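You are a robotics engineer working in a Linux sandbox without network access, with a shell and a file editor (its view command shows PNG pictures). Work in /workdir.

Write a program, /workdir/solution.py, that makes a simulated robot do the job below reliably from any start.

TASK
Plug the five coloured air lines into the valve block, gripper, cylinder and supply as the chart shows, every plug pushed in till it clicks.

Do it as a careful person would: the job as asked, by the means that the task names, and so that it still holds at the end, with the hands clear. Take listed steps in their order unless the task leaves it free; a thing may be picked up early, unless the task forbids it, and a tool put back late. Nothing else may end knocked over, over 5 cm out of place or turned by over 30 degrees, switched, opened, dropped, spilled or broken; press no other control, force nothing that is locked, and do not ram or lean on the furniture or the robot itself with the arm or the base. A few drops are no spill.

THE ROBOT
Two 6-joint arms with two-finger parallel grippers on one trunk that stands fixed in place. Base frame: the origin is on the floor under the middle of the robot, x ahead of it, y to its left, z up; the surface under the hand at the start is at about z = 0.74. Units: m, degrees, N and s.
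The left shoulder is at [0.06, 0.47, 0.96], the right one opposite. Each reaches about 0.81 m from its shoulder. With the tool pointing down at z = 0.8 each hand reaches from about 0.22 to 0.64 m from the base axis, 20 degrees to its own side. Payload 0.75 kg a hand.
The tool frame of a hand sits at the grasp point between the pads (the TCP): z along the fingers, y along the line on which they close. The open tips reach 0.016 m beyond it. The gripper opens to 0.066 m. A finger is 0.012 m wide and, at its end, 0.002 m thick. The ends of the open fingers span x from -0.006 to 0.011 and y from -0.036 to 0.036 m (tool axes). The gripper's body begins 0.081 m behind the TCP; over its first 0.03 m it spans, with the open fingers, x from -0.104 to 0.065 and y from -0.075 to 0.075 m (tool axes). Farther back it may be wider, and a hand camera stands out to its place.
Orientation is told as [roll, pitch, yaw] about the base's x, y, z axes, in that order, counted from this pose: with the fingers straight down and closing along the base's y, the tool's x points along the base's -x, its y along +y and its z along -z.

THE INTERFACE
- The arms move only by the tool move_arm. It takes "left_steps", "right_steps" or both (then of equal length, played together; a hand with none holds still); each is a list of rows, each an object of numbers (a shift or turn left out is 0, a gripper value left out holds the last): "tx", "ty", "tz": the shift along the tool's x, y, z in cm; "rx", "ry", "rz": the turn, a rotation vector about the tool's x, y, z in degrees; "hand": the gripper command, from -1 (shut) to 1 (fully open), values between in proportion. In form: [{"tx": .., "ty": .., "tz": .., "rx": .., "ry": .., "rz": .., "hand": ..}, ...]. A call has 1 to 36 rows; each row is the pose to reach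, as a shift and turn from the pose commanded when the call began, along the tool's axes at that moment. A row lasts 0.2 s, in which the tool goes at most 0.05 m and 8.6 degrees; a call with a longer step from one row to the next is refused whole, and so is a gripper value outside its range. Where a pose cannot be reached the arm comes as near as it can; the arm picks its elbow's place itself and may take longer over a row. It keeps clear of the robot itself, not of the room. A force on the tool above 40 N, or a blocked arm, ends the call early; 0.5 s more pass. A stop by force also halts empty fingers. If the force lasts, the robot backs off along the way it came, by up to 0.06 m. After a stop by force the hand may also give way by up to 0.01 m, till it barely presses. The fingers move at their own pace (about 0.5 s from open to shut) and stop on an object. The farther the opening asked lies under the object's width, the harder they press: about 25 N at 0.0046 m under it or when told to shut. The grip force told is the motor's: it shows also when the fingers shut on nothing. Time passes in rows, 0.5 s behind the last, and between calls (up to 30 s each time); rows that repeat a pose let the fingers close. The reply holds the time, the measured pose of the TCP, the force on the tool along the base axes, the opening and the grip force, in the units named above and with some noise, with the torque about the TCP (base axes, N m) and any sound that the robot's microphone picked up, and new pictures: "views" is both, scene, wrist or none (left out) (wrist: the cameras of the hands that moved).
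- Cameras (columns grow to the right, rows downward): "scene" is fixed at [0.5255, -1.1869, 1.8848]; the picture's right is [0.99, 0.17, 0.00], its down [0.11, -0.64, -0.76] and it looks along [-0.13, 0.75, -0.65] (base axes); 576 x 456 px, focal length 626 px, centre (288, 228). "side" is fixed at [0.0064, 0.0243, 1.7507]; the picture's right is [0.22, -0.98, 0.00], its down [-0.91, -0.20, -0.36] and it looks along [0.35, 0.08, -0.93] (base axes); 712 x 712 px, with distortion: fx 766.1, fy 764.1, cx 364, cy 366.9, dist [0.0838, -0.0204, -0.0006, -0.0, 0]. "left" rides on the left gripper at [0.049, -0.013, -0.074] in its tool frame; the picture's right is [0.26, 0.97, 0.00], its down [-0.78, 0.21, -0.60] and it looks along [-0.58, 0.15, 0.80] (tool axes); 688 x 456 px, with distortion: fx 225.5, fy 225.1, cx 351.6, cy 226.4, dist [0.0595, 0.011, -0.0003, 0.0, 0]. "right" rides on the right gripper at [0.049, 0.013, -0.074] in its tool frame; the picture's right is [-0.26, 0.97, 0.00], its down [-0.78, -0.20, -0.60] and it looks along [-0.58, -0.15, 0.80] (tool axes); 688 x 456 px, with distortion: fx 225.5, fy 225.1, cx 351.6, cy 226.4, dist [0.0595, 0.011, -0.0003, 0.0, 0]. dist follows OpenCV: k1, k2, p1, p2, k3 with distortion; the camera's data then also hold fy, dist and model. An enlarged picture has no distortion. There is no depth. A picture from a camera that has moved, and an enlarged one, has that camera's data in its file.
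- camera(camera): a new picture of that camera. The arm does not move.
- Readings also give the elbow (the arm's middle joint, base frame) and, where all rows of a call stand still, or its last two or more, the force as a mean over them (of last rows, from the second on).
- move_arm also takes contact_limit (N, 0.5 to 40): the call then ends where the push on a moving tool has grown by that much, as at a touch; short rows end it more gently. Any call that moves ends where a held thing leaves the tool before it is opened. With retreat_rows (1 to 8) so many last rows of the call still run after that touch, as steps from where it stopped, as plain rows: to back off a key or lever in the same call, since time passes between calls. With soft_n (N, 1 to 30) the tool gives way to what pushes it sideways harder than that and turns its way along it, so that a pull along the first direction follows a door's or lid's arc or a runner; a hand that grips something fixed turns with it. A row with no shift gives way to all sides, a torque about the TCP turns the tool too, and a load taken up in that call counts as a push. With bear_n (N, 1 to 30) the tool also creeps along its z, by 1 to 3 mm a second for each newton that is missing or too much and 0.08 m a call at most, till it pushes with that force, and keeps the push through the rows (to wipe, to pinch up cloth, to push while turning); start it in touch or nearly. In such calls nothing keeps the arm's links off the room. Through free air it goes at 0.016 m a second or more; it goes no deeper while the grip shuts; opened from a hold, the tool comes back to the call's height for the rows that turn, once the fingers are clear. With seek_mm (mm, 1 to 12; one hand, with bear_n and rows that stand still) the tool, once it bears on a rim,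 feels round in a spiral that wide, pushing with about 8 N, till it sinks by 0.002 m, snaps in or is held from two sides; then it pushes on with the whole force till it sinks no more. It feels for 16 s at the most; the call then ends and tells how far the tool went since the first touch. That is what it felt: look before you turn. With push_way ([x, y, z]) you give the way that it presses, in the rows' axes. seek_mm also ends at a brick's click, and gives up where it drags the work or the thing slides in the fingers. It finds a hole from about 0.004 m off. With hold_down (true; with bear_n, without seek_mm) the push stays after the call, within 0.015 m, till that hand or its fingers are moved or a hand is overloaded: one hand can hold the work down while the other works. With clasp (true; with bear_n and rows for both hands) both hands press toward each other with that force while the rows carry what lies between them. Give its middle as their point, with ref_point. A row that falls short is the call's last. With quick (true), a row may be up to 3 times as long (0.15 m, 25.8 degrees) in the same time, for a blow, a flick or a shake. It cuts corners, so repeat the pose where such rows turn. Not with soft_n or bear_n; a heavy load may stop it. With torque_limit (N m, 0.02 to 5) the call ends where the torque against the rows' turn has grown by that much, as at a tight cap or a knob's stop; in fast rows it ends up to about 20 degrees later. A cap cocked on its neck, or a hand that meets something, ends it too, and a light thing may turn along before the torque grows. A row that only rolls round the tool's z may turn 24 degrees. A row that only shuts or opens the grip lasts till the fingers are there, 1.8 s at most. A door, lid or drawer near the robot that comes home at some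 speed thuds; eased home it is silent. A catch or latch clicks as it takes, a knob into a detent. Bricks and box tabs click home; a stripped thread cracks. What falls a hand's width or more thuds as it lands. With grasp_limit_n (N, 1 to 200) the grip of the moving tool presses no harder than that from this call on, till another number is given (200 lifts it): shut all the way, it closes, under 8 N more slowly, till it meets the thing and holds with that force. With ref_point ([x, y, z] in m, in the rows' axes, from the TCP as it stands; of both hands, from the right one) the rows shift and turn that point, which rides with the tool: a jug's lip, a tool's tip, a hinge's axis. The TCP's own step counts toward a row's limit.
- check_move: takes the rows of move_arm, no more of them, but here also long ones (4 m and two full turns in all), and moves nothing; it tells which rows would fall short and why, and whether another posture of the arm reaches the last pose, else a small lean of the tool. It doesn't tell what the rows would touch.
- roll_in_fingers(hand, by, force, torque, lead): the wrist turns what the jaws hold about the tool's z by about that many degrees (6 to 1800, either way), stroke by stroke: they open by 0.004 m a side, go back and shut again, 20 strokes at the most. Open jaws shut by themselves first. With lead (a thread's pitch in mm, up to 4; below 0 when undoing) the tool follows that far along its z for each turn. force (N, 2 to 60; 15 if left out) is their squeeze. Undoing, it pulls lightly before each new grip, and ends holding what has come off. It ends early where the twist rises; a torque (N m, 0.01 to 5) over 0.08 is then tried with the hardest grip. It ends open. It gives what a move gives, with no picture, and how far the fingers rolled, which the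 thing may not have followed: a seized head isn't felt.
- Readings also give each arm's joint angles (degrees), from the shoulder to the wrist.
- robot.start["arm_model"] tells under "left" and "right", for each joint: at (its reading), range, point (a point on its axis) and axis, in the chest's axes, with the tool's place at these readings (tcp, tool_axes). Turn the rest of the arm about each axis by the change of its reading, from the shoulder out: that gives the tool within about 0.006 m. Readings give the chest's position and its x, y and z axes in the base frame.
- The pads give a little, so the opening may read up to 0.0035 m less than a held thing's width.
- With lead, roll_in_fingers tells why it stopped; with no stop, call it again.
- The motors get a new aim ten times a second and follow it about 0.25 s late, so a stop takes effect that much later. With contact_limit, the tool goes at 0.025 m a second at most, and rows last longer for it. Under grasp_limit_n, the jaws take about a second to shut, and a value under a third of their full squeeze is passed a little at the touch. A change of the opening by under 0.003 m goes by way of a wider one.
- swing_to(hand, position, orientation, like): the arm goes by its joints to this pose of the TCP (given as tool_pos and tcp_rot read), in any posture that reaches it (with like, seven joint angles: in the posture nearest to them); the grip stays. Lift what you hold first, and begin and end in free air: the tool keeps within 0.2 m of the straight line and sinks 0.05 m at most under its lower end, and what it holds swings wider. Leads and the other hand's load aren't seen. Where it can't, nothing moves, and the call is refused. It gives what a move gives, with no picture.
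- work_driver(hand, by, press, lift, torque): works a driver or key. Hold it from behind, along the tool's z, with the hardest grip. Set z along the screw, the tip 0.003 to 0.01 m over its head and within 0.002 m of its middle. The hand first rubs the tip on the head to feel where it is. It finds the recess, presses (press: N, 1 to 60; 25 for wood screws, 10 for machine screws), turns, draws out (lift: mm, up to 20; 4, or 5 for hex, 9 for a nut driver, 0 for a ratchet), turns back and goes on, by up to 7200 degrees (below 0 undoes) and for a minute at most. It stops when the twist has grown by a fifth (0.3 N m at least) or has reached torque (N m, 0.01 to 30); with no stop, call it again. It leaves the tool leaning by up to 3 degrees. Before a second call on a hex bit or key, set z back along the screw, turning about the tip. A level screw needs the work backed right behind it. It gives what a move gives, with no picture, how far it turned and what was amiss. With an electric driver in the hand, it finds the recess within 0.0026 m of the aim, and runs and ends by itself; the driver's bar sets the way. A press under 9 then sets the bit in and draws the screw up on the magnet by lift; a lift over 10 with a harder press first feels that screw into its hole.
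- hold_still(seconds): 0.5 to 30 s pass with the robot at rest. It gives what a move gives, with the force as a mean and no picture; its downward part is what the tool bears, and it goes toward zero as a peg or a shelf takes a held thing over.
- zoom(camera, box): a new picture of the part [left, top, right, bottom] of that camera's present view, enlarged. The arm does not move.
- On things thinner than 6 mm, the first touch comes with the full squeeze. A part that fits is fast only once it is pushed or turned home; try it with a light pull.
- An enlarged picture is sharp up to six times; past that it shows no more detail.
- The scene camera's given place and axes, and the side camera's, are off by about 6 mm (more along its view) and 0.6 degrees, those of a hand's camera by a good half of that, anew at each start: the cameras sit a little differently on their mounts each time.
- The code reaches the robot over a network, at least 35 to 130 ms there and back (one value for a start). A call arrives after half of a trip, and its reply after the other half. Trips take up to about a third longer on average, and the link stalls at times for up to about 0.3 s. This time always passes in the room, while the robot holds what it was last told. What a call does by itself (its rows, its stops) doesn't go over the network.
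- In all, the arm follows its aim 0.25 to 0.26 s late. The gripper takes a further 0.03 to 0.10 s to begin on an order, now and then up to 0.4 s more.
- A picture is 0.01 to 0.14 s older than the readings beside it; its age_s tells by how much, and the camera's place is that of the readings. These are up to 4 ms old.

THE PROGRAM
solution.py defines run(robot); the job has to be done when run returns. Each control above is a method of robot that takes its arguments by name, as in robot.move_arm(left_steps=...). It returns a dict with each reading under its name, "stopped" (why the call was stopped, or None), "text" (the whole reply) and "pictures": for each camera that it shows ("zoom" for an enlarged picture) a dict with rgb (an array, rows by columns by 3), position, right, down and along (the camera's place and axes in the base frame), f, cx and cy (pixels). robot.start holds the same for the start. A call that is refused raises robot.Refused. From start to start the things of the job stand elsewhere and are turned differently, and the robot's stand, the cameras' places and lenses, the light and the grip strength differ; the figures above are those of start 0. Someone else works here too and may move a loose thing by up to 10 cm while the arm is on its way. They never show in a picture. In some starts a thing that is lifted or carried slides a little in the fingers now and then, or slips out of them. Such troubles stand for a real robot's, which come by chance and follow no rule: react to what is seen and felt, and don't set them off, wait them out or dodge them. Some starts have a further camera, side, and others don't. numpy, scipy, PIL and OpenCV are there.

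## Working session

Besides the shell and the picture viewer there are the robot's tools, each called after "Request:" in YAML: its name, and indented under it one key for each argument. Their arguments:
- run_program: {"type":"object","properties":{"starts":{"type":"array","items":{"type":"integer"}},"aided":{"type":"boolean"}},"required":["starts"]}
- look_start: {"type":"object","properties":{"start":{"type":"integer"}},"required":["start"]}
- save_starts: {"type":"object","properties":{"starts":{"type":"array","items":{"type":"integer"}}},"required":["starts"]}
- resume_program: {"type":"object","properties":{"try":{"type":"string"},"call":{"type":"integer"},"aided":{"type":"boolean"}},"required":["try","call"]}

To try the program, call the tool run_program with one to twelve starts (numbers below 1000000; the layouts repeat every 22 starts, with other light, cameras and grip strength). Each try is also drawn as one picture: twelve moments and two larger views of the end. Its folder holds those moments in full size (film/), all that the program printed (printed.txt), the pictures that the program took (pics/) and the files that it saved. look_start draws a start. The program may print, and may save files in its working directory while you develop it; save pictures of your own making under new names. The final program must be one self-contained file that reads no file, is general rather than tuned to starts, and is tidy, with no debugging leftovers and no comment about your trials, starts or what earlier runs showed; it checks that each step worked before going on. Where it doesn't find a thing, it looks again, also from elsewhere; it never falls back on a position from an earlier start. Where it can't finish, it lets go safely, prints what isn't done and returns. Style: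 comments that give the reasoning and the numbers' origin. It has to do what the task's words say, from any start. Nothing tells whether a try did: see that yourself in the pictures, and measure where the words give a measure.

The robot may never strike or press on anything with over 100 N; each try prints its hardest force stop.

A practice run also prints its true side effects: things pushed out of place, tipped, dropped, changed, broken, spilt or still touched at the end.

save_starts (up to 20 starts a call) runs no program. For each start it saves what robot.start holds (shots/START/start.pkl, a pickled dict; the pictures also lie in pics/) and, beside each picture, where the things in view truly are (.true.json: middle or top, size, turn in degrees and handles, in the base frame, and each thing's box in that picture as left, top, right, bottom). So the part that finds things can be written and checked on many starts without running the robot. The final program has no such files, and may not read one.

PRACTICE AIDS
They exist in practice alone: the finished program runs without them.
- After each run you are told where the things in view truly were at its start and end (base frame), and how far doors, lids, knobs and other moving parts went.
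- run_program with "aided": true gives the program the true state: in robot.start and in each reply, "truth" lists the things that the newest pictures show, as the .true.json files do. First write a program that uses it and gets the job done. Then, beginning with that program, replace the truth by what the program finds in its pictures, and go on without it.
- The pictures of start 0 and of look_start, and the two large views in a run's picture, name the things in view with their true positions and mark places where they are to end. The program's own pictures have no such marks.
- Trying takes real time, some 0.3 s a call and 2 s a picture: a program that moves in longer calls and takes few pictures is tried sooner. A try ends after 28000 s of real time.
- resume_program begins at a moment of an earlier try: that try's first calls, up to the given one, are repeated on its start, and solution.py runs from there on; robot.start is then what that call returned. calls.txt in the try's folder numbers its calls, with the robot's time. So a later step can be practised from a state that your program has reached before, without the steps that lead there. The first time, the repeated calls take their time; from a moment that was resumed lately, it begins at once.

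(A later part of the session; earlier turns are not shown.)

```bash
cd /workdir; cat src/45_room.py src/50_scene.py src/55_survey.py
```

```text
# The units as boxes, in mm: from and to, behind the mouths, along the row and over the table.
UNITS = np.array([
    [3, 70, -29, 29, 0, 6], [9, 56, -21, 21, 0, 71], [8, 60, -21, 21, 71, 130],     # supply and gauge
    [3, 70, 47, 154, 0, 6], [9, 56, 56, 146, 0, 71], [20, 44, 72, 129, 71, 112],    # gripper and jaws
    [3, 70, 173, 410, 0, 6], [9, 56, 183, 401, 0, 71],                              # valve block
    [14, 52, 197, 260, 71, 98], [14, 52, 323, 386, 71, 98],                         # its coils and buttons
    [3, 70, 441, 592, 0, 6], [8, 58, 446, 587, 0, 75], [24, 42, 587, 620, 30, 50],  # cylinder and rod
] + [[0, 9, 1000 * along - 9, 1000 * along + 9, 31, 49] for along in ALONG]) / 1000
# Where the hand has no business: the chart behind the units, and the next bench.
BEYOND = np.array([[105, 400, -300, 900, 0, 300], [-400, 400, 800, 1200, 0, 300]]) / 1000


class Room:
    """What a hand must not touch: the units, the plugs that are in, and the other arm."""

    def __init__(self):
        self.row = None
        self.seated = set()     # ports whose plugs have clicked
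        self.working = None     # the arm that is over the table; the other one rests

    def boxes(self):
        plugs = [[-0.04, 0, PORTS[port] - 0.008, PORTS[port] + 0.008, 0.032, 0.048] for port in self.seated]
        return np.vstack([UNITS, np.reshape(plugs, (-1, 6))])

    def solids(self):
        return [self.row.world(np.array([[x, -along, z] for x in b[:2] for along in b[2:4] for z in b[4:]]))
                for b in self.boxes()]

    def clearance(self, arm, p, R, width):
        """The hand's least distance from all that; only the fingers may come near the table."""
        fingers, rest = hand_points(round(width, 3), arm.own)
        points = self.row.local(np.vstack([fingers, rest]) @ R.T + p) * [1, -1, 1]
        boxes = np.vstack([self.boxes(), BEYOND])
        low, high = boxes[:, ::2], boxes[:, 1::2]
        near = np.maximum(low - points.max(0), points.min(0) - high).max(1) < 0.03
        outside = np.maximum(np.maximum(low[near] - points[:, None], points[:, None] - high[near]), 0)
        return min(math.sqrt((outside ** 2).sum(2).min(initial=0.03 ** 2)), points[len(fingers):, 2].min() - 0.015)

    def make_way(self, arm):
        if self.working not in (None, arm):
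            self.travel(self.working, *self.working.rest)
        self.working = arm

    def travel(self, arm, p, R, width=None):
        """Through free air: the TCP goes straight, so a held line is never stretched on the way,
        and the hand turns as its joints would by themselves, which keeps them in their ranges.
        Where that comes too near to anything, the way bows up and back."""
        self.make_way(arm)
        start, goal = arm.pose()[0], arm.joints_for(p, R)
        count = max(arm.rows_to(p, R, 0.04), int(np.abs(goal - arm.joints).max() / math.radians(9)))
        widest = max(arm.width, width or 0)
        enough = min(0.015, *(self.clearance(arm, *arm.pose(joints), widest) - 0.001 for joints in (arm.joints, goal)))
        ways = []
        for back, up in ((0, 0), (0, 0.03), (0.03, 0.03), (0.03, 0.07), (0.07, 0.07), (0.07, 0.12), (0.12, 0.12)):
            path = []
            for t in eased(count):
                even = arm.joints + t * (goal - arm.joints)
                joints = arm.joints_for(start + t * (p - start) + math.sin(math.pi * t) * np.array([-back, 0, up]), arm.pose(even)[1])
                path.append(np.clip(even + wrap(joints - even), *arm.chain.range.T))
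            ways.append((min(self.clearance(arm, *arm.pose(joints), widest) for joints in path), path))
            if ways[-1][0] > enough:
                break
        arm.follow(max(ways, key=lambda way: way[0])[1], width)

CELL = 0.002
HOSE = 0.43         # from sleeve to sleeve
HOSE_Z = TABLE + 0.0025
JOINED = 6 * HOSE / CELL    # the most that the way along a whole hose may cost (see Tracer)
SLEEVE_END = 0.036  # how far a seated plug stands out of its port


def hose_height(from_port):
    """From a plug in its port a hose takes 130 mm to sink to the table."""
    raised = ramp(from_port, 0.13, 0)
    return HOSE_Z + (PORT_Z - HOSE_Z) * raised ** 2 * (3 - 2 * raised)


class End:
    """One end of a line: in a port, lying (state), or out of sight (neither)."""

    def __init__(self, colour, tail, state=None, port=None):
        self.colour, self.tail, self.state, self.port = colour, tail[:2], state, port
        self.hose = self.other = None    # its hose from the tail on, a point every 5 mm, and the other end
        self.missing = 0.0               # how much more hose there is where it goes out of sight
        self.overhangs = False           # whether that is at the table's edge

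    @property
    def place(self):
        return self.tail if self.state is None else self.state[:2]


class Tracer:
    """Follows a hose over a scene's map of its colour, as the cheapest way: a cell costs about 1
    on the hose, 8 where something else may cover it, and 33 over bare table."""

    def __init__(self, scene, colour):
        image = scene.maps[colour]
        # Blurred, the middle of a hose reads 0.6; a patch over 26 mm wide is no hose.
        strength = ndimage.gaussian_filter(image, 0.8) / 0.6 * (ndimage.uniform_filter(image, 13) < 0.6)
        cost = (1 / (0.03 + np.maximum(strength ** 2, 0.1 * scene.busy))).ravel()
        index = np.arange(cost.size).reshape(image.shape)
        steps = [(index[:-1], index[1:], 1), (index[:, :-1], index[:, 1:], 1),
                 (index[:-1, :-1], index[1:, 1:], 1.414), (index[:-1, 1:], index[1:, :-1], 1.414)]
        a, b = (np.concatenate([step[k].ravel() for step in steps]) for k in (0, 1))
        length = np.concatenate([np.full(step[0].size, step[2]) for step in steps])
        self.graph = sparse.csr_matrix((length * (cost[a] + cost[b]) / 2, (a, b)), (cost.size,) * 2)
        self.node = lambda point: index[scene.cell(point)]
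        self.points = scene.grids[colour].reshape(-1, 3)
        pieces = ndimage.label(strength > 0.55, np.ones((3, 3)))[0].ravel()
        self.seed = self.points[(pieces == np.bincount(pieces, pieces > 0).argmax()).argmax()]    # on the longest piece

    def spread(self, start, limit):
        return dijkstra(self.graph, directed=False, indices=self.node(start), limit=limit, return_predecessors=True)

    def far_end(self, start):
        """Where the hose that begins at a point is last seen: the longest way that is not too dear."""
        total, before = self.spread(start, JOINED)
        reached = np.flatnonzero(before >= 0)
        steps = np.linalg.norm(self.points[reached] - self.points[before[reached]], axis=1)
        length = dijkstra(sparse.csr_matrix((steps, (before[reached], reached)), self.graph.shape), indices=self.node(start))
        return self.points[reached[(length[reached] / CELL - 0.2 * total[reached]).argmax()], :2]

    def joins(self, start, end):
        return self.spread(start, JOINED)[0][self.node(end)] < JOINED

    def way(self, start, end):
        """The hose between two points, a point every 5 mm."""
        before, nodes = self.spread(start, math.inf)[1], [self.node(end)]
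        while before[nodes[-1]] >= 0:
            nodes.append(before[nodes[-1]])
        points = ndimage.gaussian_filter1d(self.points[nodes[::-1]], 1.5, axis=0, mode="nearest")
        walked = np.append(0, np.cumsum(np.linalg.norm(np.diff(points, axis=0), axis=1)))
        return np.column_stack([np.interp(np.arange(0, walked[-1] + 0.002, 0.005), walked, axis) for axis in points.T])


class Scene:
    """The plugs and hoses on the table, from pictures taken high above it."""

    def __init__(self, views, room):
        self.views, self.room = views, room
        self.corner = room.row.origin[:2] + [-0.42, -0.84]
        self.places = self.corner + CELL * np.stack(np.mgrid[:240, :570], -1)
        for view in views:
            clear = np.pad(view.seen * uncovered(view, room.solids(), 0.0003), 1).astype(np.uint8)
            view.inside = ramp(cv2.distanceTransform(clear, cv2.DIST_L2, 3)[1:-1, 1:-1], 0, 40) ** 0.5
        self.images = {colour: [coloured(view, colour) for view in views] for colour in LINES}
        self.grids, self.maps, self.sources = {}, {}, {}
        for colour, images in self.images.items():
            self.grids[colour] = self.surface(room.seated.intersection(LINES[colour]))
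            self.maps[colour], self.sources[colour] = self.lay(images, self.grids[colour])
        colourless, self.source = self.lay([1 - saturation(view.rgb) for view in views], self.surface([]))
        self.busy = np.maximum(np.max(list(self.maps.values()), 0), 0.5 * (self.source < 0))
        bare = (self.busy < 0.4) & (colourless > 0.8)
        # The table is the outline of the largest bare patch. What shows beyond it doesn't lie on it.
        patches = ndimage.label(ndimage.binary_dilation(ndimage.binary_erosion(bare, iterations=2), iterations=5))[0]
        largest = bare & (patches == np.bincount(patches.ravel(), (bare & (patches > 0)).ravel()).argmax())
        table = cv2.fillConvexPoly(np.zeros(bare.shape, np.uint8), cv2.convexHull(cv2.findNonZero(largest.astype(np.uint8))), 1)
        self.inland = ndimage.distance_transform_edt(table) * CELL
        behind, aside = np.moveaxis(room.row.local(self.surface([]))[..., :2], -1, 0)
        self.maps["black"] *= (behind < 0) | (np.abs(aside + 0.28) > 0.33)    # the units have black plates
        for image in self.maps.values():
            image *= self.inland > 0.003
            image *= ~ndimage.maximum_filter(ndimage.uniform_filter(image, 25) > 0.55, 27)    # too large for a line
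        self.ends = {colour: self.find_line(colour) for colour in LINES}

    def surface(self, ports):
        """Where a hose is to be expected if it comes straight out of these ports."""
        apart = np.ones(self.places.shape[:2])
        for port in ports:
            apart = np.minimum(apart, np.linalg.norm(self.places - self.room.row.mouth(port)[:2], axis=2))
        return np.dstack([self.places, hose_height(apart - SLEEVE_END)])

    def lay(self, images, grid):
        """A map, and which picture each cell is from (-1: none): the steepest, away from any border."""
        pixels = [view.project(grid) for view in self.views]
        merits = [sample(view.inside, at) * unit(view.place - grid)[..., 2] for view, at in zip(self.views, pixels)]
        source = np.where(np.max(merits, 0) > 0.05, np.argmax(merits, 0), -1)
        return sum(sample(image, at) * (source == k) for k, (image, at) in enumerate(zip(images, pixels))), source

    def cell(self, points):
        cells = np.round((np.asarray(points)[..., :2] - self.corner) / CELL).astype(int)
        return tuple(np.moveaxis(np.clip(cells, 0, np.array(self.source.shape) - 1), -1, 0))

    def shows_in(self, colour, port):
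        """Whether the colour is where the back of a seated plug would be."""
        row = self.room.row
        spots = row.mouth(port) + np.array([[-back, side, 0] for back in (0.022, 0.027, 0.032) for side in (-0.002, 0, 0.002)]) @ row.axes.T
        return max((sample(image, view.project(spots)) * sample(view.seen, view.project(spots))).mean()
                   for view, image in zip(self.views, self.images[colour])) > 0.5

    def find_plugs(self, colour):
        """Lying plugs of a colour, the plainest first. They are where the colour is thickest."""
        thick = ndimage.gaussian_filter(self.maps[colour], 0.005 / CELL)
        peaks = np.argwhere((thick == ndimage.maximum_filter(thick, 9)) & (thick > 0.42) & (self.sources[colour] >= 0))
        found = []
        for cell in sorted(map(tuple, peaks), key=lambda cell: -thick[cell])[:12]:
            view, image = self.views[self.sources[colour][cell]], self.images[colour][self.sources[colour][cell]]
            middle = view.on_level(view.project(self.grids[colour][cell]), LYING_Z)
            found.append(plug_near(view, image * (view.inside > 0), middle, 0.008, np.radians(np.arange(0, 360, 15))))
        plugs = []
        for state, likeness in sorted(found, key=lambda plug: -plug[1]):
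            new = all(np.linalg.norm(state[:2] - other[:2]) > 0.012 for other in plugs)
            if likeness > 0.55 and new and self.inland[self.cell(state)] > 0.004:
                plugs.append(state)
        return plugs

    def find_line(self, colour):
        """The two ends of a line, or none if it doesn't show."""
        row, tracer = self.room.row, Tracer(self, colour)
        seated = [End(colour, row.mouth(port) - (SLEEVE_END + 0.004) * row.axes[:, 0], port=port)
                  for port in LINES[colour] if port in self.room.seated]
        ends = [end for end in seated if self.shows_in(colour, end.port)]
        if len(ends) < 2:
            lying = [End(colour, state[:3] - 0.024 * plug_axes(state)[:, 0], state) for state in self.find_plugs(colour)]
            # Other small parts on the table have the same colours, but no hose.
            lying = [end for end in lying if np.linalg.norm(tracer.far_end(end.tail) - end.tail) > 0.07]
            ends, lying = (ends, lying) if ends else (lying[:1], lying[1:])
            ends += sorted(lying, key=lambda end: not tracer.joins(ends[0].tail, end.tail))
        # A plug that has clicked but doesn't show is taken to be hidden, unless it lies elsewhere.
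        ends = (ends + [end for end in seated if end not in ends])[:2]
        while len(ends) < 2:
            ends.append(End(colour, tracer.far_end(ends[0].tail if ends else tracer.seed)))
        hose = tracer.way(ends[0].tail, ends[1].tail)
        if len(hose) < 30 and ends[0].state is None and not ends[0].port:
            return []
        # A hose that curls back lies lower than the map took it to, so its points move on along their rays.
        walked = 0.005 * np.arange(len(hose))
        heights = hose_height(np.minimum(walked if ends[0].port else 1, walked[::-1] if ends[1].port else 1))
        rays = hose - np.array([view.place for view in self.views])[self.sources[colour][self.cell(hose)]]
        hose = hose + rays * ((heights - hose[:, 2]) / rays[:, 2])[:, None]
        ends[0].hose, ends[0].other, ends[1].hose, ends[1].other = hose, ends[1], hose[::-1], ends[0]
        for end in ends:
            if end.state is None and not end.port:
                end.tail, end.missing = end.hose[0, :2], max(HOSE - walked[-1], 0)
                end.overhangs = self.inland[self.cell(end.tail)] < 0.012
        return ends

    def lies_over(self, colour, own, points):
        """At which points of one line another one lies over it: it is higher there, or hides it."""
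        cells = self.cell(points)
        shown = self.maps[colour][cells]
        return (shown > 0.5) & ((self.grids[colour][cells][:, 2] > points[:, 2] + 0.004) | (shown > self.maps[own][cells]))

    def clutter(self, colours, without=None):
        """Balls (x, y, z, radius) along these lines, less one end and the start of its hose."""
        balls = [np.zeros((0, 4))]
        for ends in filter(None, map(self.ends.get, colours)):
            hose = without.hose[8:] if without in ends else ends[0].hose
            balls.append(np.column_stack([hose, np.full(len(hose), 0.0025)]))
            for end in ends:
                if end is not without and end.state is not None:
                    balls.append([[*(end.state[:3] + x * plug_axes(end.state)[:, 0]), radius]
                                  for x, radius in ((-0.019, 0.004), (-0.009, 0.007), (-0.003, 0.007), (0.004, 0.007), (0.018, 0.004))])
        return np.vstack(balls)

# Parts of a hand camera's picture (as for the left hand).
WIDE_BOX = [121, 0, 581, 215]       # all that the open fingers leave free
TABLE_BOX = [161, 0, 541, 215]
HOVER_BOX = [261, 80, 441, 210]     # round what lies 45 mm beyond the fingertips
GRIP_BOX = [258, 140, 450, 266]     # a held plug, and the port between the fingers


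def find_row(arm):
    """Look for the ports from well above: the picture, and the row as it shows there."""
    for x, y, tilt in ((0.32, 0.14, 36), (0.27, 0.14, 40), (0.33, 0.24, 32), (0.33, 0.06, 32), (0.36, 0.16, 42), (0.25, 0.28, 40)):
        arm.swing(np.array([x, y * arm.own, 1.04]), attitude(-arm.own * math.radians(15), math.radians(tilt)), width=OPEN)
        view = arm.look(WIDE_BOX)
        points = view.on_level(find_bores(view), PORT_Z)
        names = name_bores(points)
        if len(names) >= 7:    # with fewer, another part of the row may fit as well
            points = points[list(names.values())]
            return view, names, Row(points[:, 0].mean(), (points[:, 1] + ALONG[list(names)]).mean(), 0)
    raise Failed("the row of ports was not found")


def calibration_poses(arm, row, view):
    """Poses near the table that show three ports or more, each as unlike those before as can be."""
    view, random, poses = copy.copy(view), np.random.default_rng(0), []
    for back, y, z, yaw, tilt, lean in random.uniform([0.07, -0.05, 0.87, -95, 0, -30], [0.24, 0.42, 0.98, 95, 40, 30], (1500, 6)):
        p, R = np.array([row.origin[0] - back, y * arm.own, z]), attitude(*np.radians([yaw, tilt, lean]))
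        if arm.reaches(p, R) and arm.chain.stretch(p, R) < 0.96:
            view.place, view.axes = arm.camera(arm.joints_for(p, R))
            pixels, rays = view.project(row.mouths), row.mouths - view.place
            plain = view.holds(pixels, 40) & (sample(view.seen, pixels + [0, 25]) > 0.9)
            if (plain & (unit(rays)[:, 0] > 0.45) & (np.linalg.norm(rays, axis=1) < 0.36)).sum() >= 3:
                poses.append((p, R))
    joints = np.array([arm.joints_for(*pose) for pose in poses]) * [1, 2, 2, 1, 1, 1]
    apart = np.linalg.norm(joints - joints.mean(0), axis=1)
    for _ in poses:
        k = apart.argmax()
        apart = np.minimum(apart, np.linalg.norm(joints - joints[k], axis=1))
        yield poses[k]


def calibrate(arms, room):
    """Find the row of ports, and from it how far each hand truly is from its readings.

    The readings are some degrees off, which is centimetres at arm's length. The ports are a known
    pattern at a known height, so pictures of them from many postures tell those errors."""
    sightings, room.row, room.working = {}, None, None
    for arm in arms:
        arm.errors = np.zeros(len(ERROR_SIZES))
        arm.swing(*arm.rest, width=OPEN)
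    for arm in arms:
        room.make_way(arm)
        first, names, row = find_row(arm)
        sightings[arm] = [(first, list(names), find_bores(first)[list(names.values())])]
        room.row, miss = adjust(room.row or row, sightings)
        views, poses = [first], calibration_poses(arm, room.row, first)
        for count in (7, 4, 4):
            for pose in sorted(itertools.islice(poses, count), key=lambda pose: -arm.joints_for(*pose)[5]):
                room.travel(arm, *pose)
                view = arm.look(WIDE_BOX)
                views.append(view)
                bores = find_bores(view)
                apart = np.linalg.norm(room.row.mouths[:, None] - view.on_level(bores, PORT_Z), axis=2)
                ports = np.flatnonzero(apart.min(1, initial=1) < 0.018)    # under half their least spacing
                if len(ports):
                    sightings[arm].append((view, ports, bores[apart[ports].argmin(1)]))
                    room.row, miss = adjust(room.row, sightings)
            fingers = find_fingers(arm, views)
            room.row, miss = adjust(room.row, sightings)
            if len(sightings[arm]) >= 7 and miss < 0.0007 and fingers > 0.6:
                break
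        if len(sightings[arm]) < 4 or miss > 0.002:    # worse than that, the fingers would miss a plug
            raise Failed(f"the {arm.side} hand's pictures of the ports do not agree")


def survey(arms, room, shift=0.0):
    """Each hand looks down on its half of the table: up to the units, then at the near edge."""
    views = []
    for arm in sorted(arms, key=lambda arm: arm is not room.working):
        for back, tilt in ((0.14, 12), (0.17, -10)):
            p = room.row.world(np.array([-back, shift - ALONG[-1] / 2 + 0.2 * arm.own, 0.35]))
            R = attitude(-arm.own * math.radians(15), math.radians(tilt))    # the camera is turned so on the hand
            while arm.chain.stretch(p, R) > 0.97:
                p += 0.01 * unit(arm.chain.shoulder - p)
            room.travel(arm, p, R, OPEN)
            views.append(arm.look(TABLE_BOX))
    return views
```

```bash
cd /workdir; cat src/60_plan.py
```

```text
HOVER = 0.045       # how far over a grasp the hand takes a last look
LET_GO = 0.024      # the opening that frees a plug
STAND_OFF = np.array([-0.075, 0, 0.028])    # from the mouth to where a plug is carried, over the other hoses
NOTHING = np.zeros((0, 4))    # as clutter
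RISKY = 25          # the cost of a move that may pull out a plug; an easy one costs 1 to 5


class Grasp:
    """A way to take a lying plug, by a point so far along its axis, or else a hose."""

    def __init__(self, arm, state, tilt, lean, width, along=0.0, hose=False):
        self.arm, self.state, self.hose = arm, state, hose
        self.tilt, self.lean, self.width, self.along = tilt, lean, width, along

    def depth(self):
        """How far the tips go past the axis: till the shut fingers' lowest corner meets the table.
        For a hose they bear on it."""
        floor, half = (-0.001, 0.003) if self.hose else (0, 0.008)
        up = np.abs(attitude(0, self.tilt, self.lean)[2])
        return min((self.state[2] - TABLE - floor - 0.0013 - up[:2] @ [0.0078, half]) / up[2], 0.006)

    def pose(self, state=None):
        state = self.state if state is None else state
        R = attitude(state[3], self.tilt, self.lean)
        return state[:3] + self.along * plug_axes(state)[:, 0] + self.depth() * R[:, 2] - R @ TIP, R

    def hold(self):
        p, R = self.pose()
        return Hold(self.arm, np.array([*(self.state[:3] - p) @ R @ DOWN, 0, self.tilt, 0]))

    def reachable(self, state=None):
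        p, R = self.pose(state)
        return self.arm.reaches(p, R) and self.arm.reaches(p - HOVER * R[:, 2], R)

    def winds(self, state):
        """Whether the wrist's stops make the hand turn to this state the long way round,
        which would wind the hose about the fingers."""
        path = np.linspace(self.arm.joints_for(*self.pose()), self.arm.joints_for(*self.pose(state)), 6)
        headings = np.unwrap([math.atan2(*self.arm.chain.forward(joints)[1][1::-1, 1]) for joints in path])
        return abs(headings[-1] - headings[0]) > math.radians(200)

    def clearance(self, room, state=None):
        p, R = self.pose(state)
        return min(room.clearance(self.arm, p - back * R[:, 2], R, self.width) for back in (0, 0.02, HOVER))

    def gap(self, balls):
        """How far these balls are from the wedge that the open fingers take up and close over."""
        p, R = self.pose()
        x, y, z = ((balls[:, :3] - p) @ R - TIP).T
        up = np.maximum(-z, 0)
        outside = np.maximum(np.maximum(x - 0.17 * up, -x - 0.37 * up) - 0.005, np.abs(y) - self.width / 2 - 0.0012 - 0.5 * up)
        return (np.maximum(outside, z) - balls[:, 3]).min(initial=1)

    def strain(self):
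        """The cost of an awkward posture."""
        return ramp(self.arm.chain.stretch(*self.pose()), 0.93, 0.985) + (self.lean / 0.35) ** 2


class Hold:
    """How a plug sits in a hand: its state in the axes that the hand has at attitude(0)."""

    def __init__(self, arm, state):
        self.arm, self.state, self.view = arm, state, None

    def pose(self, middle, yaw, lean):
        """The tool's pose that holds the plug level there."""
        axes = rz(yaw) @ rx(lean) @ plug_axes(self.state * [1, 1, 1, 1, 1, 0]).T
        return middle - axes @ self.state[:3], axes @ DOWN

    def parts(self, tool, state, parts=(BODY, SLEEVE)):
        return [tool[0] + part @ (tool[1] @ DOWN).T for part in plug_parts(state, parts)]


def lean_at_port(room, hold, port):
    """The cost and the lean with which a hand can best push a held plug into a port, or None."""
    arm, row, options = hold.arm, room.row, []
    for lean in np.radians([0, 8, -8, 16, -16, 24, -24, 32, -32, 40, -40]):
        p, R = hold.pose(row.seat(port)[:3], row.yaw, lean)
        if arm.reaches(p, R) and arm.reaches(p + STAND_OFF, R) and arm.reaches(p - HOVER * R[:, 2], R):
            clearance = min(room.clearance(arm, p - back * R[:, 2], R, width) for back, width in ((0, 0.013), (0, LET_GO), (0.02, LET_GO)))
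            if clearance > 0.002:
                options.append((abs(lean) + ramp(arm.chain.stretch(p, R), 0.93, 0.985) + ramp(clearance, 0.006, 0.002), lean))
    return min(options, default=None)


def dragged(plug, start, goals, length):
    """The tracks of a plug whose hose is dragged, by a point so far behind it, straight to each
    goal. Drawn, it trails. Pushed, the hose bows by 20 mm and then shoves it like a rod."""
    tracks, shortest = [np.tile(plug, (len(goals), 1))], np.linalg.norm(plug - start) - 0.02
    for hands in np.linspace(start, goals, 30)[1:]:
        leash = tracks[-1] - hands
        tracks.append(hands + unit(leash) * np.linalg.norm(leash, axis=1, keepdims=True).clip(shortest, length))
    return np.array(tracks)


class Planner:
    """Chooses the next move for a scene: an end, a grasp, and a port or a place to lay it."""

    def __init__(self, scene, arms, failures, moves, nudge):
        self.scene, self.room, self.arms = scene, scene.room, arms
        self.nudge = nudge                             # how far the fingers may push other hoses aside
        self.failures, self.moves = failures, moves    # (colour, place) of failed grasps; moves made per colour
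        self.loose = sorted((end for ends in scene.ends.values() for end in ends if not end.port),
                            key=lambda end: (not end.overhangs, self.back(end.place)))
        self.fast = [colour for colour, ports in LINES.items() if self.room.seated.issuperset(ports)]
        self.port_costs = {}

    def choose(self):
        """A line is finished before the next is begun, as each new loop covers more of the table.
        For the same reason those nearest the units go first, unless others lie in their way.
        A plug left under a loop of the row's other half will hook it and draw it across. The
        three lines of the left half go first, as that leaves only two such plugs.

        Before that, ends are fetched into the open that could only get worse off: one that hangs
        over the edge would run off the table and take other lines with it, and one that is too
        near the units to be taken would be walled in by the plugs in their ports."""
        move = self.first_shift(end for end in self.loose if end.overhangs or self.cramped(end) and not self.direct(end, NOTHING))
        if move:
            return move
        lines = []
        for colour in dict.fromkeys(end.colour for end in self.loose):
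            ends = [end for end in self.loose if end.colour == colour]
            ways = sorted(((self.direct(end, self.scene.clutter(LINES, end)), end) for end in ends), key=lambda pair: self.rank(*pair))
            cost = sum(8 if self.waits(way, end) else way[0] if way else 2 for way, end in ways)
            cost += 30 * min(self.back(end.tail) for end in ends) - 35 * (len(ends) == 1) + 18 * (colour in RIGHT_LINES)
            cost += 4 * sum(self.cramped(end, LINES[colour]) for end in self.loose if end not in ends)
            cost -= 30 * ramp(min(self.scene.inland[self.scene.cell(end.tail)] for end in ends), 0.025, 0.015)    # about to fall
            lines.append((cost + 4 * sum(colour == failed for failed, _ in self.failures) ** 2, ways))
        for _, ways in sorted(lines, key=lambda line: line[0]):
            way, end = ways[0]
            if way:
                port = self.port_for(end)
                first = [other for other in self.loose
                         if (self.pinned(end, self.fast) if other is end else self.cramped(other, PORTS if other is end.other else [port]))]
                return self.first_shift(first) or (end, way[1], port)
            move = self.first_shift((end for _, end in ways), math.inf)
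            if move:
                return move
        return self.first_shift(self.loose, math.inf, math.inf)

    def rank(self, way, end):
        """Which end of a line goes first: the lower. One that must be drawn out from under a loop
        goes last, as the other end is then held and can't be shoved off the table."""
        if not way:
            return math.inf
        return way[0] + 10 * self.slack(end) - 3 * self.cramped(end) + 20 * bool(self.pinned(end, self.fast))

    def waits(self, way, end):
        """Whether a plug would be better off once other loose lines are out of its way."""
        return self.pinned(end, set(LINES).difference(self.fast)) or not way and self.direct(end, self.scene.clutter(self.fast))

    def first_shift(self, ends, patience=6, limit=RISKY):
        """A move that shifts one of these ends, unless its line has had so many moves already."""
        for end in ends:
            shift = self.moves[end.colour] < patience and self.shift(end, limit)
            if shift:
                return end, *shift
        return None

    def back(self, points):
        """How far these points are before the mouths."""
        return (self.room.row.origin[:2] - points[..., :2]) @ self.room.row.axes[:2, 0]

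    def cramped(self, end, ports=PORTS):
        """Whether a plug in one of these ports would leave the fingers no room round a loose one."""
        return self.back(end.place) < 0.075 and any(abs(self.room.row.mouth(port)[1] - end.place[1]) < 0.055 for port in ports)

    def pinned(self, end, colours):
        """How far behind a plug's middle the last of these lines lies over it that must not be hooked, or 0.
        Within 60 mm it would ride up on the fingers. A finished loop of the row's other half
        would be drawn across, and taut, if the plug were carried over it."""
        if end.state is None:
            return 0
        behind = np.arange(0.001, 0.3, 0.002)
        track = np.column_stack([np.interp(behind, np.append(0, 0.024 + 0.005 * np.arange(len(end.hose))), axis)
                                 for axis in np.vstack([end.state[:3], end.hose]).T])
        aside = np.abs(track[:, 1] - self.room.row.mouth(self.port_for(end))[1])
        across = [colour for colour in self.fast if (colour in RIGHT_LINES) != (end.colour in RIGHT_LINES)]
        hooked = [self.scene.lies_over(colour, end.colour, track) & ((behind < 0.06) | (aside < aside[0]) & (colour in across))
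                  for colour in colours if colour != end.colour]
        return max((behind[where].max(initial=0) for where in hooked), default=0)

    def port_for(self, end):
        """The free port of its line; of two, the left plug gets the left one, so the hose makes no loop."""
        free = [port for port in LINES[end.colour] if port != end.other.port]
        return free[0] if end.tail[1] > end.other.tail[1] else free[-1]

    def slack(self, end):
        """How much nearer to the other end a plug gets in its port. Drawn, that end just trails,
        but a hose that is pushed shoves it anywhere, so the plug that makes less slack goes first."""
        span = lambda point: np.linalg.norm(point[:2] - end.other.tail)
        return max(span(end.tail) - span(self.room.row.mouth(self.port_for(end))), 0)

    def port_cost(self, grasp, port):
        """What it costs to take a plug so held into a port, even if its hose pitches it by 5 degrees
        in the fingers; infinite if that can't be done."""
        key = grasp.arm, grasp.tilt, grasp.along, port
        if key not in self.port_costs:
            holds = [Grasp(grasp.arm, grasp.state, grasp.tilt + pitch, 0, 0.022, grasp.along).hold() for pitch in np.radians([-5, 5])]
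            self.port_costs[key] = np.mean([(lean_at_port(self.room, hold, port) or [math.inf])[0] for hold in holds])
        return self.port_costs[key]

    def failed_at(self, colour, point):
        return sum(colour == failed and np.linalg.norm(place[:2] - point[:2]) < 0.015 for failed, place in self.failures)

    def plug_grasps(self, end, clutter):
        """The ways to get the fingers round a lying plug and nothing else, each with its cost."""
        if end.state is None or self.failed_at(end.colour, end.state) >= 2:
            return
        clutter = clutter[np.linalg.norm(clutter[:, :2] - end.state[:2], axis=1) < 0.07]
        for arm, tilt, lean in itertools.product(self.arms, np.radians([20, 12, 28, 36]), np.radians([0, 10, -10, 20, -20, 28, -28])):
            plain = Grasp(arm, end.state, tilt, lean, 0.022, -0.003)
            if plain.reachable():
                cost = plain.strain() + ((tilt - 0.35) / 0.28) ** 2
                for width, along in itertools.product((0.022, 0.018), (-0.003, -0.007, 0.001)):
                    grasp = Grasp(arm, end.state, tilt, lean, width, along)
                    gap = grasp.gap(clutter) + self.nudge
                    if gap > -0.001 and grasp.depth() > (0.0015 if along < -0.005 else -0.0015):
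                        yield cost + 0.8 * (width < 0.02) + 120 * abs(along + 0.003) + 4 * ramp(gap, 0.004, -0.001), grasp

    def hose_grasps(self, end, k):
        """Likewise for the k-th point of an end's hose."""
        point, toward = end.hose[k], end.hose[k - 2] - end.hose[k + 2]
        if point[2] > HOSE_Z + 0.001 or self.failed_at(end.colour, point):
            return
        clutter = self.scene.clutter(LINES)
        own = np.linalg.norm(clutter[:, None, :3] - end.hose[max(k - 6, 0):k + 7], axis=2).min(1) < 1e-6
        clutter = clutter[~own & (np.linalg.norm(clutter[:, :2] - point[:2], axis=1) < 0.07)]
        for arm, flip, tilt, lean in itertools.product(self.arms, (0, math.pi), np.radians([5, 20]), np.radians([0, 12, -12, 22, -22])):
            grasp = Grasp(arm, np.array([*point, math.atan2(toward[1], toward[0]) + flip, 0, 0]), tilt, lean, 0.014, hose=True)
            gap = grasp.gap(clutter) + self.nudge
            if gap > 0.001 and grasp.reachable():
                yield grasp.strain() + 2 * tilt + 3 * ramp(gap, 0.007, 0.001), grasp

    def cheapest(self, options):
        """Of (cost, grasp) pairs the cheapest that keeps clear of the units, or None."""
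        best = None
        for cost, grasp in sorted(options, key=lambda option: option[0]):
            if cost >= (best[0] if best else math.inf):
                break
            clearance = grasp.clearance(self.room)
            cost += 3 * ramp(clearance, 0.008, 0.002)
            if clearance > 0.002 and not (best and cost >= best[0]):
                best = cost, grasp
        return best

    def direct(self, end, clutter):
        """The cost and the grasp that best take a plug from where it lies into its port, or None."""
        port = self.port_for(end)
        return self.cheapest((cost + self.port_cost(grasp, port), grasp) for cost, grasp in self.plug_grasps(end, clutter)
                             if not grasp.winds(self.room.row.seat(port)))

    def handy(self, state, port):
        """Whether a plug that lay free there could be taken to the port with ease."""
        grasps = [Grasp(arm, state, tilt, 0, 0.022, -0.003) for arm in self.arms for tilt in np.radians([20, 28, 36])]
        return any(self.port_cost(grasp, port) < math.inf and grasp.reachable() and grasp.arm.chain.stretch(*grasp.pose()) < 0.95
                   and not grasp.winds(self.room.row.seat(port)) for grasp in grasps)

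    def shift(self, end, limit):
        """How to bring a plug that is hemmed in, hidden or out of reach into the open: a grasp on
        it or, if need be, on its hose, and the state in which that is to be laid down."""
        handles, clutter, pinned = [], self.scene.clutter(LINES, end), self.pinned(end, self.fast)
        for arm in self.arms:
            best = self.cheapest(option for option in self.plug_grasps(end, clutter) if option[1].arm is arm)
            handles += [(*best, 0.0)] if best else []
        for k in range(4, len(end.hose) - 4, 3):
            options = list(self.hose_grasps(end, k))
            for arm in self.arms:
                best = self.cheapest(option for option in options if option[1].arm is arm)
                handles += [(best[0] + 2 + 0.1 * k, best[1], 0.024 + 0.005 * k)] if best else []
        # From under a finished loop a plug is drawn out backward; a loose line would just ride along.
        beyond, best = [handle for handle in handles if handle[2] > pinned], None
        if pinned and (beyond or self.direct(end, clutter)):
            handles = beyond
        for cost, grasp, length in sorted(handles, key=lambda handle: handle[0]):
            goal = cost < limit and self.goal_for(end, grasp, length, limit - cost)
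            if goal:
                limit, best = cost + goal[0], (grasp, goal[1])
        return best

    def margin(self, points):
        """How far these points are from the table's edge and from the small parts 0.2 m left of the row."""
        return np.minimum(self.scene.inland[self.scene.cell(points)], self.room.row.origin[1] + 0.19 - points[..., 1])

    def upset(self, end, hands, plugs):
        """The cost of what a drag does to the other lines, for these tracks of the hand and the plug.
        A loose line rides along on the hose or is ploughed up by the plug. If the hand crosses
        one that is raised or held fast, it may hook that and pull a plug out."""
        costs = np.zeros(hands.shape[1])
        for colour, ends in self.scene.ends.items():
            if ends and colour != end.colour:
                balls = self.scene.clutter([colour])
                (apart, nearest), (plug_apart, _) = map(cKDTree(balls[:, :2]).query, (hands[2:], plugs[8:]))
                over, fast = self.scene.lies_over(colour, end.colour, end.hose).any(), colour in self.fast
                costs += ((apart < 0.008) * np.where(fast | (balls[nearest, 2] > HOSE_Z + 0.008), RISKY, 5 if over else 1)).max(0)
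                if not fast:
                    costs += 3 * (plug_apart < 0.008).any(0) + 20 * over * np.linalg.norm(hands[-1] - hands[0], axis=1)
        return costs

    def goal_for(self, end, grasp, length, limit=math.inf):
        """The cost and the state to which best to move a grasp that is so far behind the plug's middle."""
        scene, start = self.scene, grasp.state[:2]
        goals = self.room.row.world(np.array(list(itertools.product(np.arange(-0.27, -0.07, 0.015), np.arange(-0.62, 0.09, 0.015), [0]))))[:, :2]
        middle, tether = end.place, HOSE - length - end.missing
        if end.overhangs:    # as if the table went on
            middle, length = middle + (end.missing + 0.024) * unit(middle - end.hose[10, :2]), length + end.missing
        others = cKDTree(np.vstack([scene.clutter(set(LINES) - {end.colour})[:, :2], end.other.tail]))
        direction = lambda way: np.arctan2(way[..., 1], way[..., 0])
        if grasp.hose:
            tracks, pinned = dragged(middle, start, goals, length), self.pinned(end, self.fast)
            plugs = tracks[-1]
            yaws = direction(plugs - goals)
            turns = wrap(yaws - direction(middle - start))
            costs = np.abs(turns) + self.upset(end, np.linspace(start, goals, 30), tracks)
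            if pinned:
                costs += 100 * np.maximum(pinned + 0.04 - np.linalg.norm(plugs - middle, axis=1), 0)
            if not end.other.port:    # which must not be shoved off the table or up to the units
                before, after = end.other.place, dragged(end.other.place, start, goals, tether + 0.048)[-1]
                costs += 12 * np.linalg.norm(after - before, axis=1)
                costs += 100 * ramp(self.margin(after) - min(self.margin(before), 0.045), 0, -0.03)
                costs += 15 * ramp(self.back(after) - min(self.back(before), 0.06), 0, -0.04)
        else:
            # Laid down pointing away from its other end, it won't be swung about by its hose.
            turns = np.repeat(np.radians([0, 40, -40, 80, -80]), len(goals))
            plugs = goals = np.tile(goals, (5, 1))
            yaws = grasp.state[3] + turns
            costs = np.abs(wrap(yaws - direction(goals - end.other.tail)))
        space, back = others.query(plugs)[0], self.back(plugs)
        inland = np.minimum(self.margin(plugs), self.margin(goals))
        costs += 8 * ramp(space, 0.04, 0.012) + 5 * ramp(back, 0.09, 0.025) ** 2 + 2 * ramp(inland, 0.09, 0.025)
        costs += 8 * np.linalg.norm(goals - start, axis=1)
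        fine = (space > 0.012) & (np.linalg.norm(plugs - middle, axis=1) > 0.025) & (others.query(goals)[0] > 0.012)
        fine &= (back > min(self.back(middle) + 0.015, 0.08)) & (inland > 0.025) & (costs < limit)
        if end.other.port:
            fine &= np.linalg.norm(goals - end.other.tail, axis=1) < tether - 0.03
        for k in np.flatnonzero(fine)[np.argsort(costs[fine])]:
            goal = np.array([*goals[k], grasp.state[2], grasp.state[3] + turns[k], 0, 0])
            if (grasp.reachable(goal) and self.handy(np.array([*plugs[k], LYING_Z, yaws[k], 0, 0]), self.port_for(end))
                    and not grasp.winds(goal) and grasp.clearance(self.room, goal) > 0.005):
                return costs[k], goal
        return None
```

```bash
cd /workdir; cat src/70_work.py src/80_run.py
```

```text
CARRY = np.array([0, 0, 0.06])    # over the hoses that stand out of the ports


def look_at_plug(arm, colour, state):
    """From just above, where the plug lies that is expected about here."""
    sight = sight_of(arm.look(HOVER_BOX), colour)
    rough, likeness = plug_near(*sight[:2], state, 0.014, state[3] + np.radians([-20, -10, 0, 10, 20]))
    # The likeness is vague along the plug, so the outline is fitted from several places there.
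    starts = [rough + [*along * plug_axes(rough)[:, 0], 0, 0, 0] for along in (0, -0.004, 0.004)]
    exact, share = max((fit_outline([sight], plug_parts, start, np.array([0.002, 0.002, 0.001, 0.1, 0.05, 0.1]),
                                    (0.003, 0.002, 0.0015, 0.001, 0.001)) for start in starts), key=lambda fit: fit[1])
    if likeness < (0.5 if share > 0.4 else 0.8):    # the corner of some larger part reaches 0.75
        raise Failed(f"the {colour} plug is not where it was seen")
    return exact if share > 0.4 else rough


def look_at_hose(arm, colour, state):
    """Likewise for a piece of hose: the 20 mm strip that has its colour, with none beside it."""
    view = arm.look(HOVER_BOX)
    image = coloured(view, colour)
    strip = np.array([[[x, y, 0] for x in np.linspace(-0.01, 0.01, 9)] for y in (-0.0012, 0.0012, -0.0042, 0.0042)])
    states = [np.array([*state[:3] + side * plug_axes(state)[:, 1], state[3] + twist, 0, 0])
              for side in np.arange(-0.008, 0.0081, 0.0005) for twist in np.radians([-18, -12, -6, 0, 6, 12, 18])]
    pixels = view.project(np.array([near[:3] + strip @ plug_axes(near).T for near in states]))
    likeness = sample(image * view.seen, pixels).mean(2) @ [0.5, 0.5, -0.3, -0.3]
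    if likeness.max() < 0.5:
        raise Failed(f"the {colour} hose is not where it was seen")
    return np.mean([near for near, like in zip(states, likeness) if like > likeness.max() - 0.03], 0)


def look_at_hold(hold, colour):
    """Measure how the plug sits in the fingers: by its flats or by its edges. The pads keep it
    centred and straight, so it can only slide and pitch; if it plainly has, the fit is begun anew."""
    view = hold.view = hold.arm.look(GRIP_BOX)
    sights = [sight_of(view, colour)]
    fit = lambda start: fit_outline(sights, lambda state: hold.parts(view.tool, state), start,
                                    np.array([0.0015, 0.0004, 0.0015, 0.015, 0.07, 0.1]), (0.004, 0.003, 0.002, 0.001, 0.001, 0.001))
    best = lambda changes: max((fit(hold.state + change) for change in changes), key=lambda result: result[1])
    state, share = best([0, 0, 0, 0, 0, roll] for roll in (0, math.pi / 8))
    if share < 0.6:
        other = fit(best([x, 0, z, 0, pitch, 0] for x in (0, 0.005, -0.005) for z in (0, 0.003, -0.003) for pitch in (0, 0.3, -0.3))[0])
        if other[1] > share + 0.1:
            state, share = other
    if share < 0.4:
        raise Failed(f"the {colour} plug does not show in the fingers as it should")
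    hold.state = state


def look_at_port(room, hold, colour, port):
    """With the plug held before it, where the mouth is; None if it doesn't show."""
    look_at_hold(hold, colour)
    view, mouth = hold.view, room.row.mouth(port)
    seen = view.seen * uncovered(view, hold.parts(view.tool, hold.state, (BODY, *STEEL)))
    pixel, fit = port_near(view, brass(view.rgb), mouth, 0.007, seen)
    if fit < 0.6:
        return None
    # The picture tells a ray. Along it, the port's height is known better than its distance.
    ray, trust = view.rays(pixel), np.array([1 / 0.002, 0, 1 / 0.001]) ** 2
    return view.place + ray * (ray * trust @ (mouth - view.place)) / (ray * trust @ ray)


def viewpoints(room, hold, port, lean):
    """Places for the plug's middle from which the port shows between the fingers, the best first."""
    row, view = room.row, hold.view
    rim = row.mouth(port) + np.column_stack([np.zeros(24), np.vstack([circle(BORE, 12), circle(0.007, 12)])])
    seen = view.seen * uncovered(view, hold.parts(view.tool, hold.state, (BODY, *STEEL)))
    places = []
    for back, side in itertools.product((0.012, 0.016, 0.021), np.arange(-0.008, 0.0081, 0.002)):
        middle = row.mouth(port) + row.axes @ rx(lean) @ [-NOSE - back, side, 0]
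        p, R = hold.pose(middle, row.yaw, lean)
        shown = sample(seen, view.project(view.tool[0] + (rim - p) @ R @ view.tool[1].T)).mean()
        places.append((shown - 5 * back - 10 * abs(side), middle))
    return [middle for _, middle in sorted(places, key=lambda place: -place[0])]


def take(room, colour, grasp):
    """Look once more from just above, go down and close the fingers."""
    arm = grasp.arm
    p, R = grasp.pose()
    room.make_way(arm)
    arm.grip(LET_GO)
    room.travel(arm, p - HOVER * R[:, 2], R)
    grasp.state = (look_at_hose if grasp.hose else look_at_plug)(arm, colour, grasp.state)
    p, R = grasp.pose()
    arm.settle(p - 0.016 * R[:, 2], R, [0.002, 0.002, 0.004], width=grasp.width)
    arm.settle(p, R, [0.002, 0.002, 0.0012], step=0.008)
    if grasp.hose:    # a light push on the table lets the hand sink as a leaning finger closes and so rises
        arm.slide(arm.pose()[0] - [0, 0, 0.003], R)
        if arm.force[2] > 16:    # near its shoulder the arm is stiff, and the fingers would jam on the table
            arm.relax()
    stopped = arm.grip(0)
    # The pads give up to 2 mm on the 14 mm plug and up to 3.5 mm on the 5 mm hose.
    if stopped or abs(arm.width - (0.0033 if grasp.hose else 0.0133)) > 0.0022:
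        arm.grip(grasp.width)
        raise Failed(f"the fingers did not close on the {colour} {'hose' if grasp.hose else 'plug'} alone")
    if grasp.hose:
        arm.grip(0, 3)    # held this lightly, a hose that snags slips out before it pulls a plug (10 N)


def lay_down(room, grasp, state, height=0.03):
    """Carry what is held to where it is to lie, and let go 2 mm over the table."""
    arm = grasp.arm
    p, R = grasp.pose(state)
    room.travel(arm, p + [0, 0, height], R)
    arm.slide(p + [0, 0, 0.002], R, step=0.012, may_stop=True)
    arm.grip(grasp.width)


def push_home(arm, p, R, way):
    """From just before the pose with the nipple at the mouth, push in with a rising force till
    it clicks. Friction lets the joints follow unevenly, so the aim is moved against any drift."""
    depth = lambda: (arm.pose()[0] - p) @ way
    drift = lambda: arm.pose()[0] - p - depth() * way
    aim, arm.clicked = p.copy(), False
    for approaches_left in (2, 1, 0):
        arm.follow([arm.joints_for(aim + ahead * way, R) for ahead in (-0.001, 0.002)])
        if np.linalg.norm(drift()) < 0.0014 or depth() > 0.0012 or not approaches_left:
            break
        aim -= 0.4 * drift()
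        arm.slide(aim - 0.005 * way, R)
    lead = arm.aim - arm.joints_for(aim + 0.002 * way, R)
    for ahead, force in ((5, 6), (8, 12), (9, 16), (10, 20), (11, 24), (11, 27), (11, 29)):
        aim = p + np.clip(aim - p - 0.6 * drift(), -0.0025, 0.0025)    # a drift that lasts is the bore's own place
        joints = arm.joints_for(aim + ahead / 1000 * way, R)
        stopped = arm.command([joints + lead + arm.give(joints, force * way)])
        if arm.clicked or stopped or force > 10 and depth() < 0.002:    # the last: on the rim
            break
    arm.relax()
    return arm.clicked


def plug_in(room, colour, grasp, port):
    """Lift a plug that has been taken, carry it to its port and push it in till it clicks."""
    arm, row, hold = grasp.arm, room.row, grasp.hold()
    way = row.axes[:, 0]
    p, R = arm.pose()
    hold.state[[0, 2]] = ((grasp.state[:3] - p) @ R @ DOWN)[[0, 2]]
    arm.slide(p - CARRY[2] * R[:, 2], R, step=0.015)
    look_at_hold(hold, colour)

    def best_lean():
        best = lean_at_port(room, hold, port)
        if best is None:
            raise Failed(f"the {colour} plug sits in the fingers so that it can't reach {port}")
        return best[1]

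    room.travel(arm, *hold.pose(row.mouth(port) + STAND_OFF, row.yaw, best_lean()))
    # The port's distance from the camera is the least certain, so that is what further attempts
    # vary. To take it as too near does less harm: the plug then comes high, and sags as it goes in.
    for attempt, nearer in enumerate((0.0012, 0.0032, -0.0008, 0.005)):
        lean, before = best_lean(), hold.state
        arm.slide(*hold.pose(viewpoints(room, hold, port, lean)[2 * attempt], row.yaw, lean))
        mouth = look_at_port(room, hold, colour, port)
        if mouth is None or abs(hold.state[4] - before[4]) > 0.1:
            continue
        p, R = hold.pose(mouth + nearer * unit(hold.view.place - mouth) - NOSE * way, row.yaw, lean)
        arm.settle(p - 0.004 * way, R, [0.002, 0.0012, 0.0015])
        if push_home(arm, p, R, way):
            room.seated.add(port)
            arm.grip(LET_GO)
            return
        arm.slide(p - 0.014 * way, R, step=0.008)
    raise Failed(f"the {colour} plug did not click into {port}")


def look_at_seat(room, arm, colour, port):
    """From just above, a seated plug's state and how far it stands out; None if it doesn't show.
    The port is measured in the same picture, so the camera's own error cancels."""
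    row, view = room.row, arm.look(HOVER_BOX)
    way, mouth, sights = row.axes[:, 0], row.mouth(port), [sight_of(view, colour)]
    starts = [[*mouth + (SEATED - out) * way, row.yaw, 0, roll] for out in (0, 0.004, 0.008) for roll in (0, math.pi / 8)]
    state, share = max((fit_outline(sights, plug_parts, start, np.array([0.003, 0.002, 0.0001, 0.03, 0.03, 0.1]),
                                    (0.003, 0.002, 0.0015, 0.001, 0.001)) for start in starts), key=lambda fit: fit[1])
    if share < 0.3:
        return None
    pixel, fit = port_near(view, brass(view.rgb), mouth, 0.004, view.seen * uncovered(view, plug_parts(state, (BODY, STEEL[0]))))
    return state, ((view.on_level(pixel, PORT_Z) if fit > 0.6 else mouth) - state[:3]) @ way + SEATED


def seat_grasp(room, arms, port):
    """The best way to take a plug that is in its port."""
    state, options, room = room.row.seat(port), [], copy.copy(room)
    room.seated = room.seated - {port}    # that plug itself is no obstacle
    for arm, tilt in itertools.product(arms, np.radians([20, 28, 36])):
        best = lean_at_port(room, Grasp(arm, state, tilt, 0, LET_GO, -0.003).hold(), port)
        if best:
            options.append((best[0] + tilt + 0.2 * (arm is not room.working), Grasp(arm, state, tilt, best[1], LET_GO, -0.003)))
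    if not options:
        raise Failed(f"no hand reaches {port}")
    return min(options, key=lambda option: option[0])[1]


def check_seat(room, arms, port):
    """Look closely at a plug that has clicked, and press it home again if a hose has tugged it back."""
    colour = next(colour for colour in LINES if port in LINES[colour])
    grasp, way = seat_grasp(room, arms, port), room.row.axes[:, 0]
    arm = grasp.arm
    for presses_left in (2, 1, 0):
        p, R = grasp.pose()
        room.travel(arm, p - HOVER * R[:, 2], R, LET_GO)
        seen = look_at_seat(room, arm, colour, port)
        if seen is None or seen[1] < 0.0013 or not presses_left:
            break
        p, R = grasp.pose(seen[0])
        arm.settle(p - 0.016 * R[:, 2], R, [0.002, 0.002, 0.004])
        arm.settle(p, R, [0.002, 0.0012, 0.002], step=0.008)
        arm.grip(0)
        lead, joints = arm.aim - arm.joints, arm.joints_for(arm.pose()[0] + seen[1] * way, R)
        for force in (12, 18, 22):
            if arm.command([joints + lead + arm.give(joints, force * way)]):
                break
        arm.relax()
        arm.grip(LET_GO)
        arm.back_off(HOVER)
    if seen is None or seen[1] > 0.003:    # the latch lets go at 3 mm
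        room.seated.remove(port)

def make_move(planner, end, grasp, goal):
    """Take a plug or hose to its goal. If that fails, it is laid down for a new grasp."""
    room, arm = planner.room, grasp.arm
    take(room, end.colour, grasp)
    try:
        if isinstance(goal, str):
            plug_in(room, end.colour, grasp, goal)
        else:
            height = 0.02 if grasp.hose else 0.045    # a hose is kept low, so that its plug trails
            arm.back_off(height)
            lay_down(room, grasp, goal, height)
    except Failed:
        if arm.width > 0.01:
            p, R = arm.pose()
            arm.slide(p + [-0.02, 0, 0], R, may_stop=True)
            arm.slide(p + [-0.04, 0, 0.03], R, may_stop=True)
            spot = planner.goal_for(end, grasp, 0)
            lay_down(room, grasp, spot[1] if spot else grasp.state, 0.045)
        raise


def withdraw(arm):
    """Let go of whatever is in the fingers, and draw them up till they are well over all hoses."""
    if arm.width < 0.015:
        arm.relax()
        arm.grip(0.02)
    p, R = arm.pose()
    if p[2] < TABLE + 0.09:
        arm.back_off((TABLE + 0.1 - p[2]) / -R[2, 2], may_stop=True)


def connect(arms, room):
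    """Look at the table, make one move and look again, till all ten plugs are in and home."""
    failures, moves, blanks = [], collections.Counter(), 0
    for _ in range(50):
        try:
            # Where the pictures leave nothing to do, look again from a little to each side, and dare more.
            scene = Scene(survey(arms, room, (0, 0.07, -0.07, 0.03)[blanks]), room)
            room.seated = {end.port for ends in scene.ends.values() for end in ends if end.port}
            if len(room.seated) == len(PORTS):
                for port in PORTS:
                    check_seat(room, arms, port)
                if len(room.seated) == len(PORTS):
                    return
                continue
            planner = Planner(scene, arms, failures, moves, 0.003 * blanks)
            move = planner.choose()
            blanks = 0 if move else blanks + 1
            if blanks == 4:
                print("Giving up, as no way is left to take the remaining plugs.")
                return
            if move:
                moves[move[0].colour] += 1
                failures.append((move[0].colour, move[1].state))
                make_move(planner, *move)
                failures.pop()
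        except Failed as why:
            print(f"Trying again, as {why}.")
        withdraw(room.working)


def run(robot):
    arms, room = [Arm(robot, side) for side in ("left", "right")], Room()
    try:
        try:
            calibrate(arms, room)
        except Failed as why:
            print(f"Trying again, as {why}.")
            calibrate(arms, room)
        connect(arms, room)
        room.make_way(None)
    except (Failed, robot.Refused) as why:
        print(f"Giving up, as {why}.")
        if room.working:
            withdraw(room.working)
    missing = [f"{colour} in {port}" for colour, ports in LINES.items() for port in ports if port not in room.seated]
    print("Not done: " + ", ".join(missing) + "." if missing else "All ten plugs have clicked in and are seen to be home.")
```

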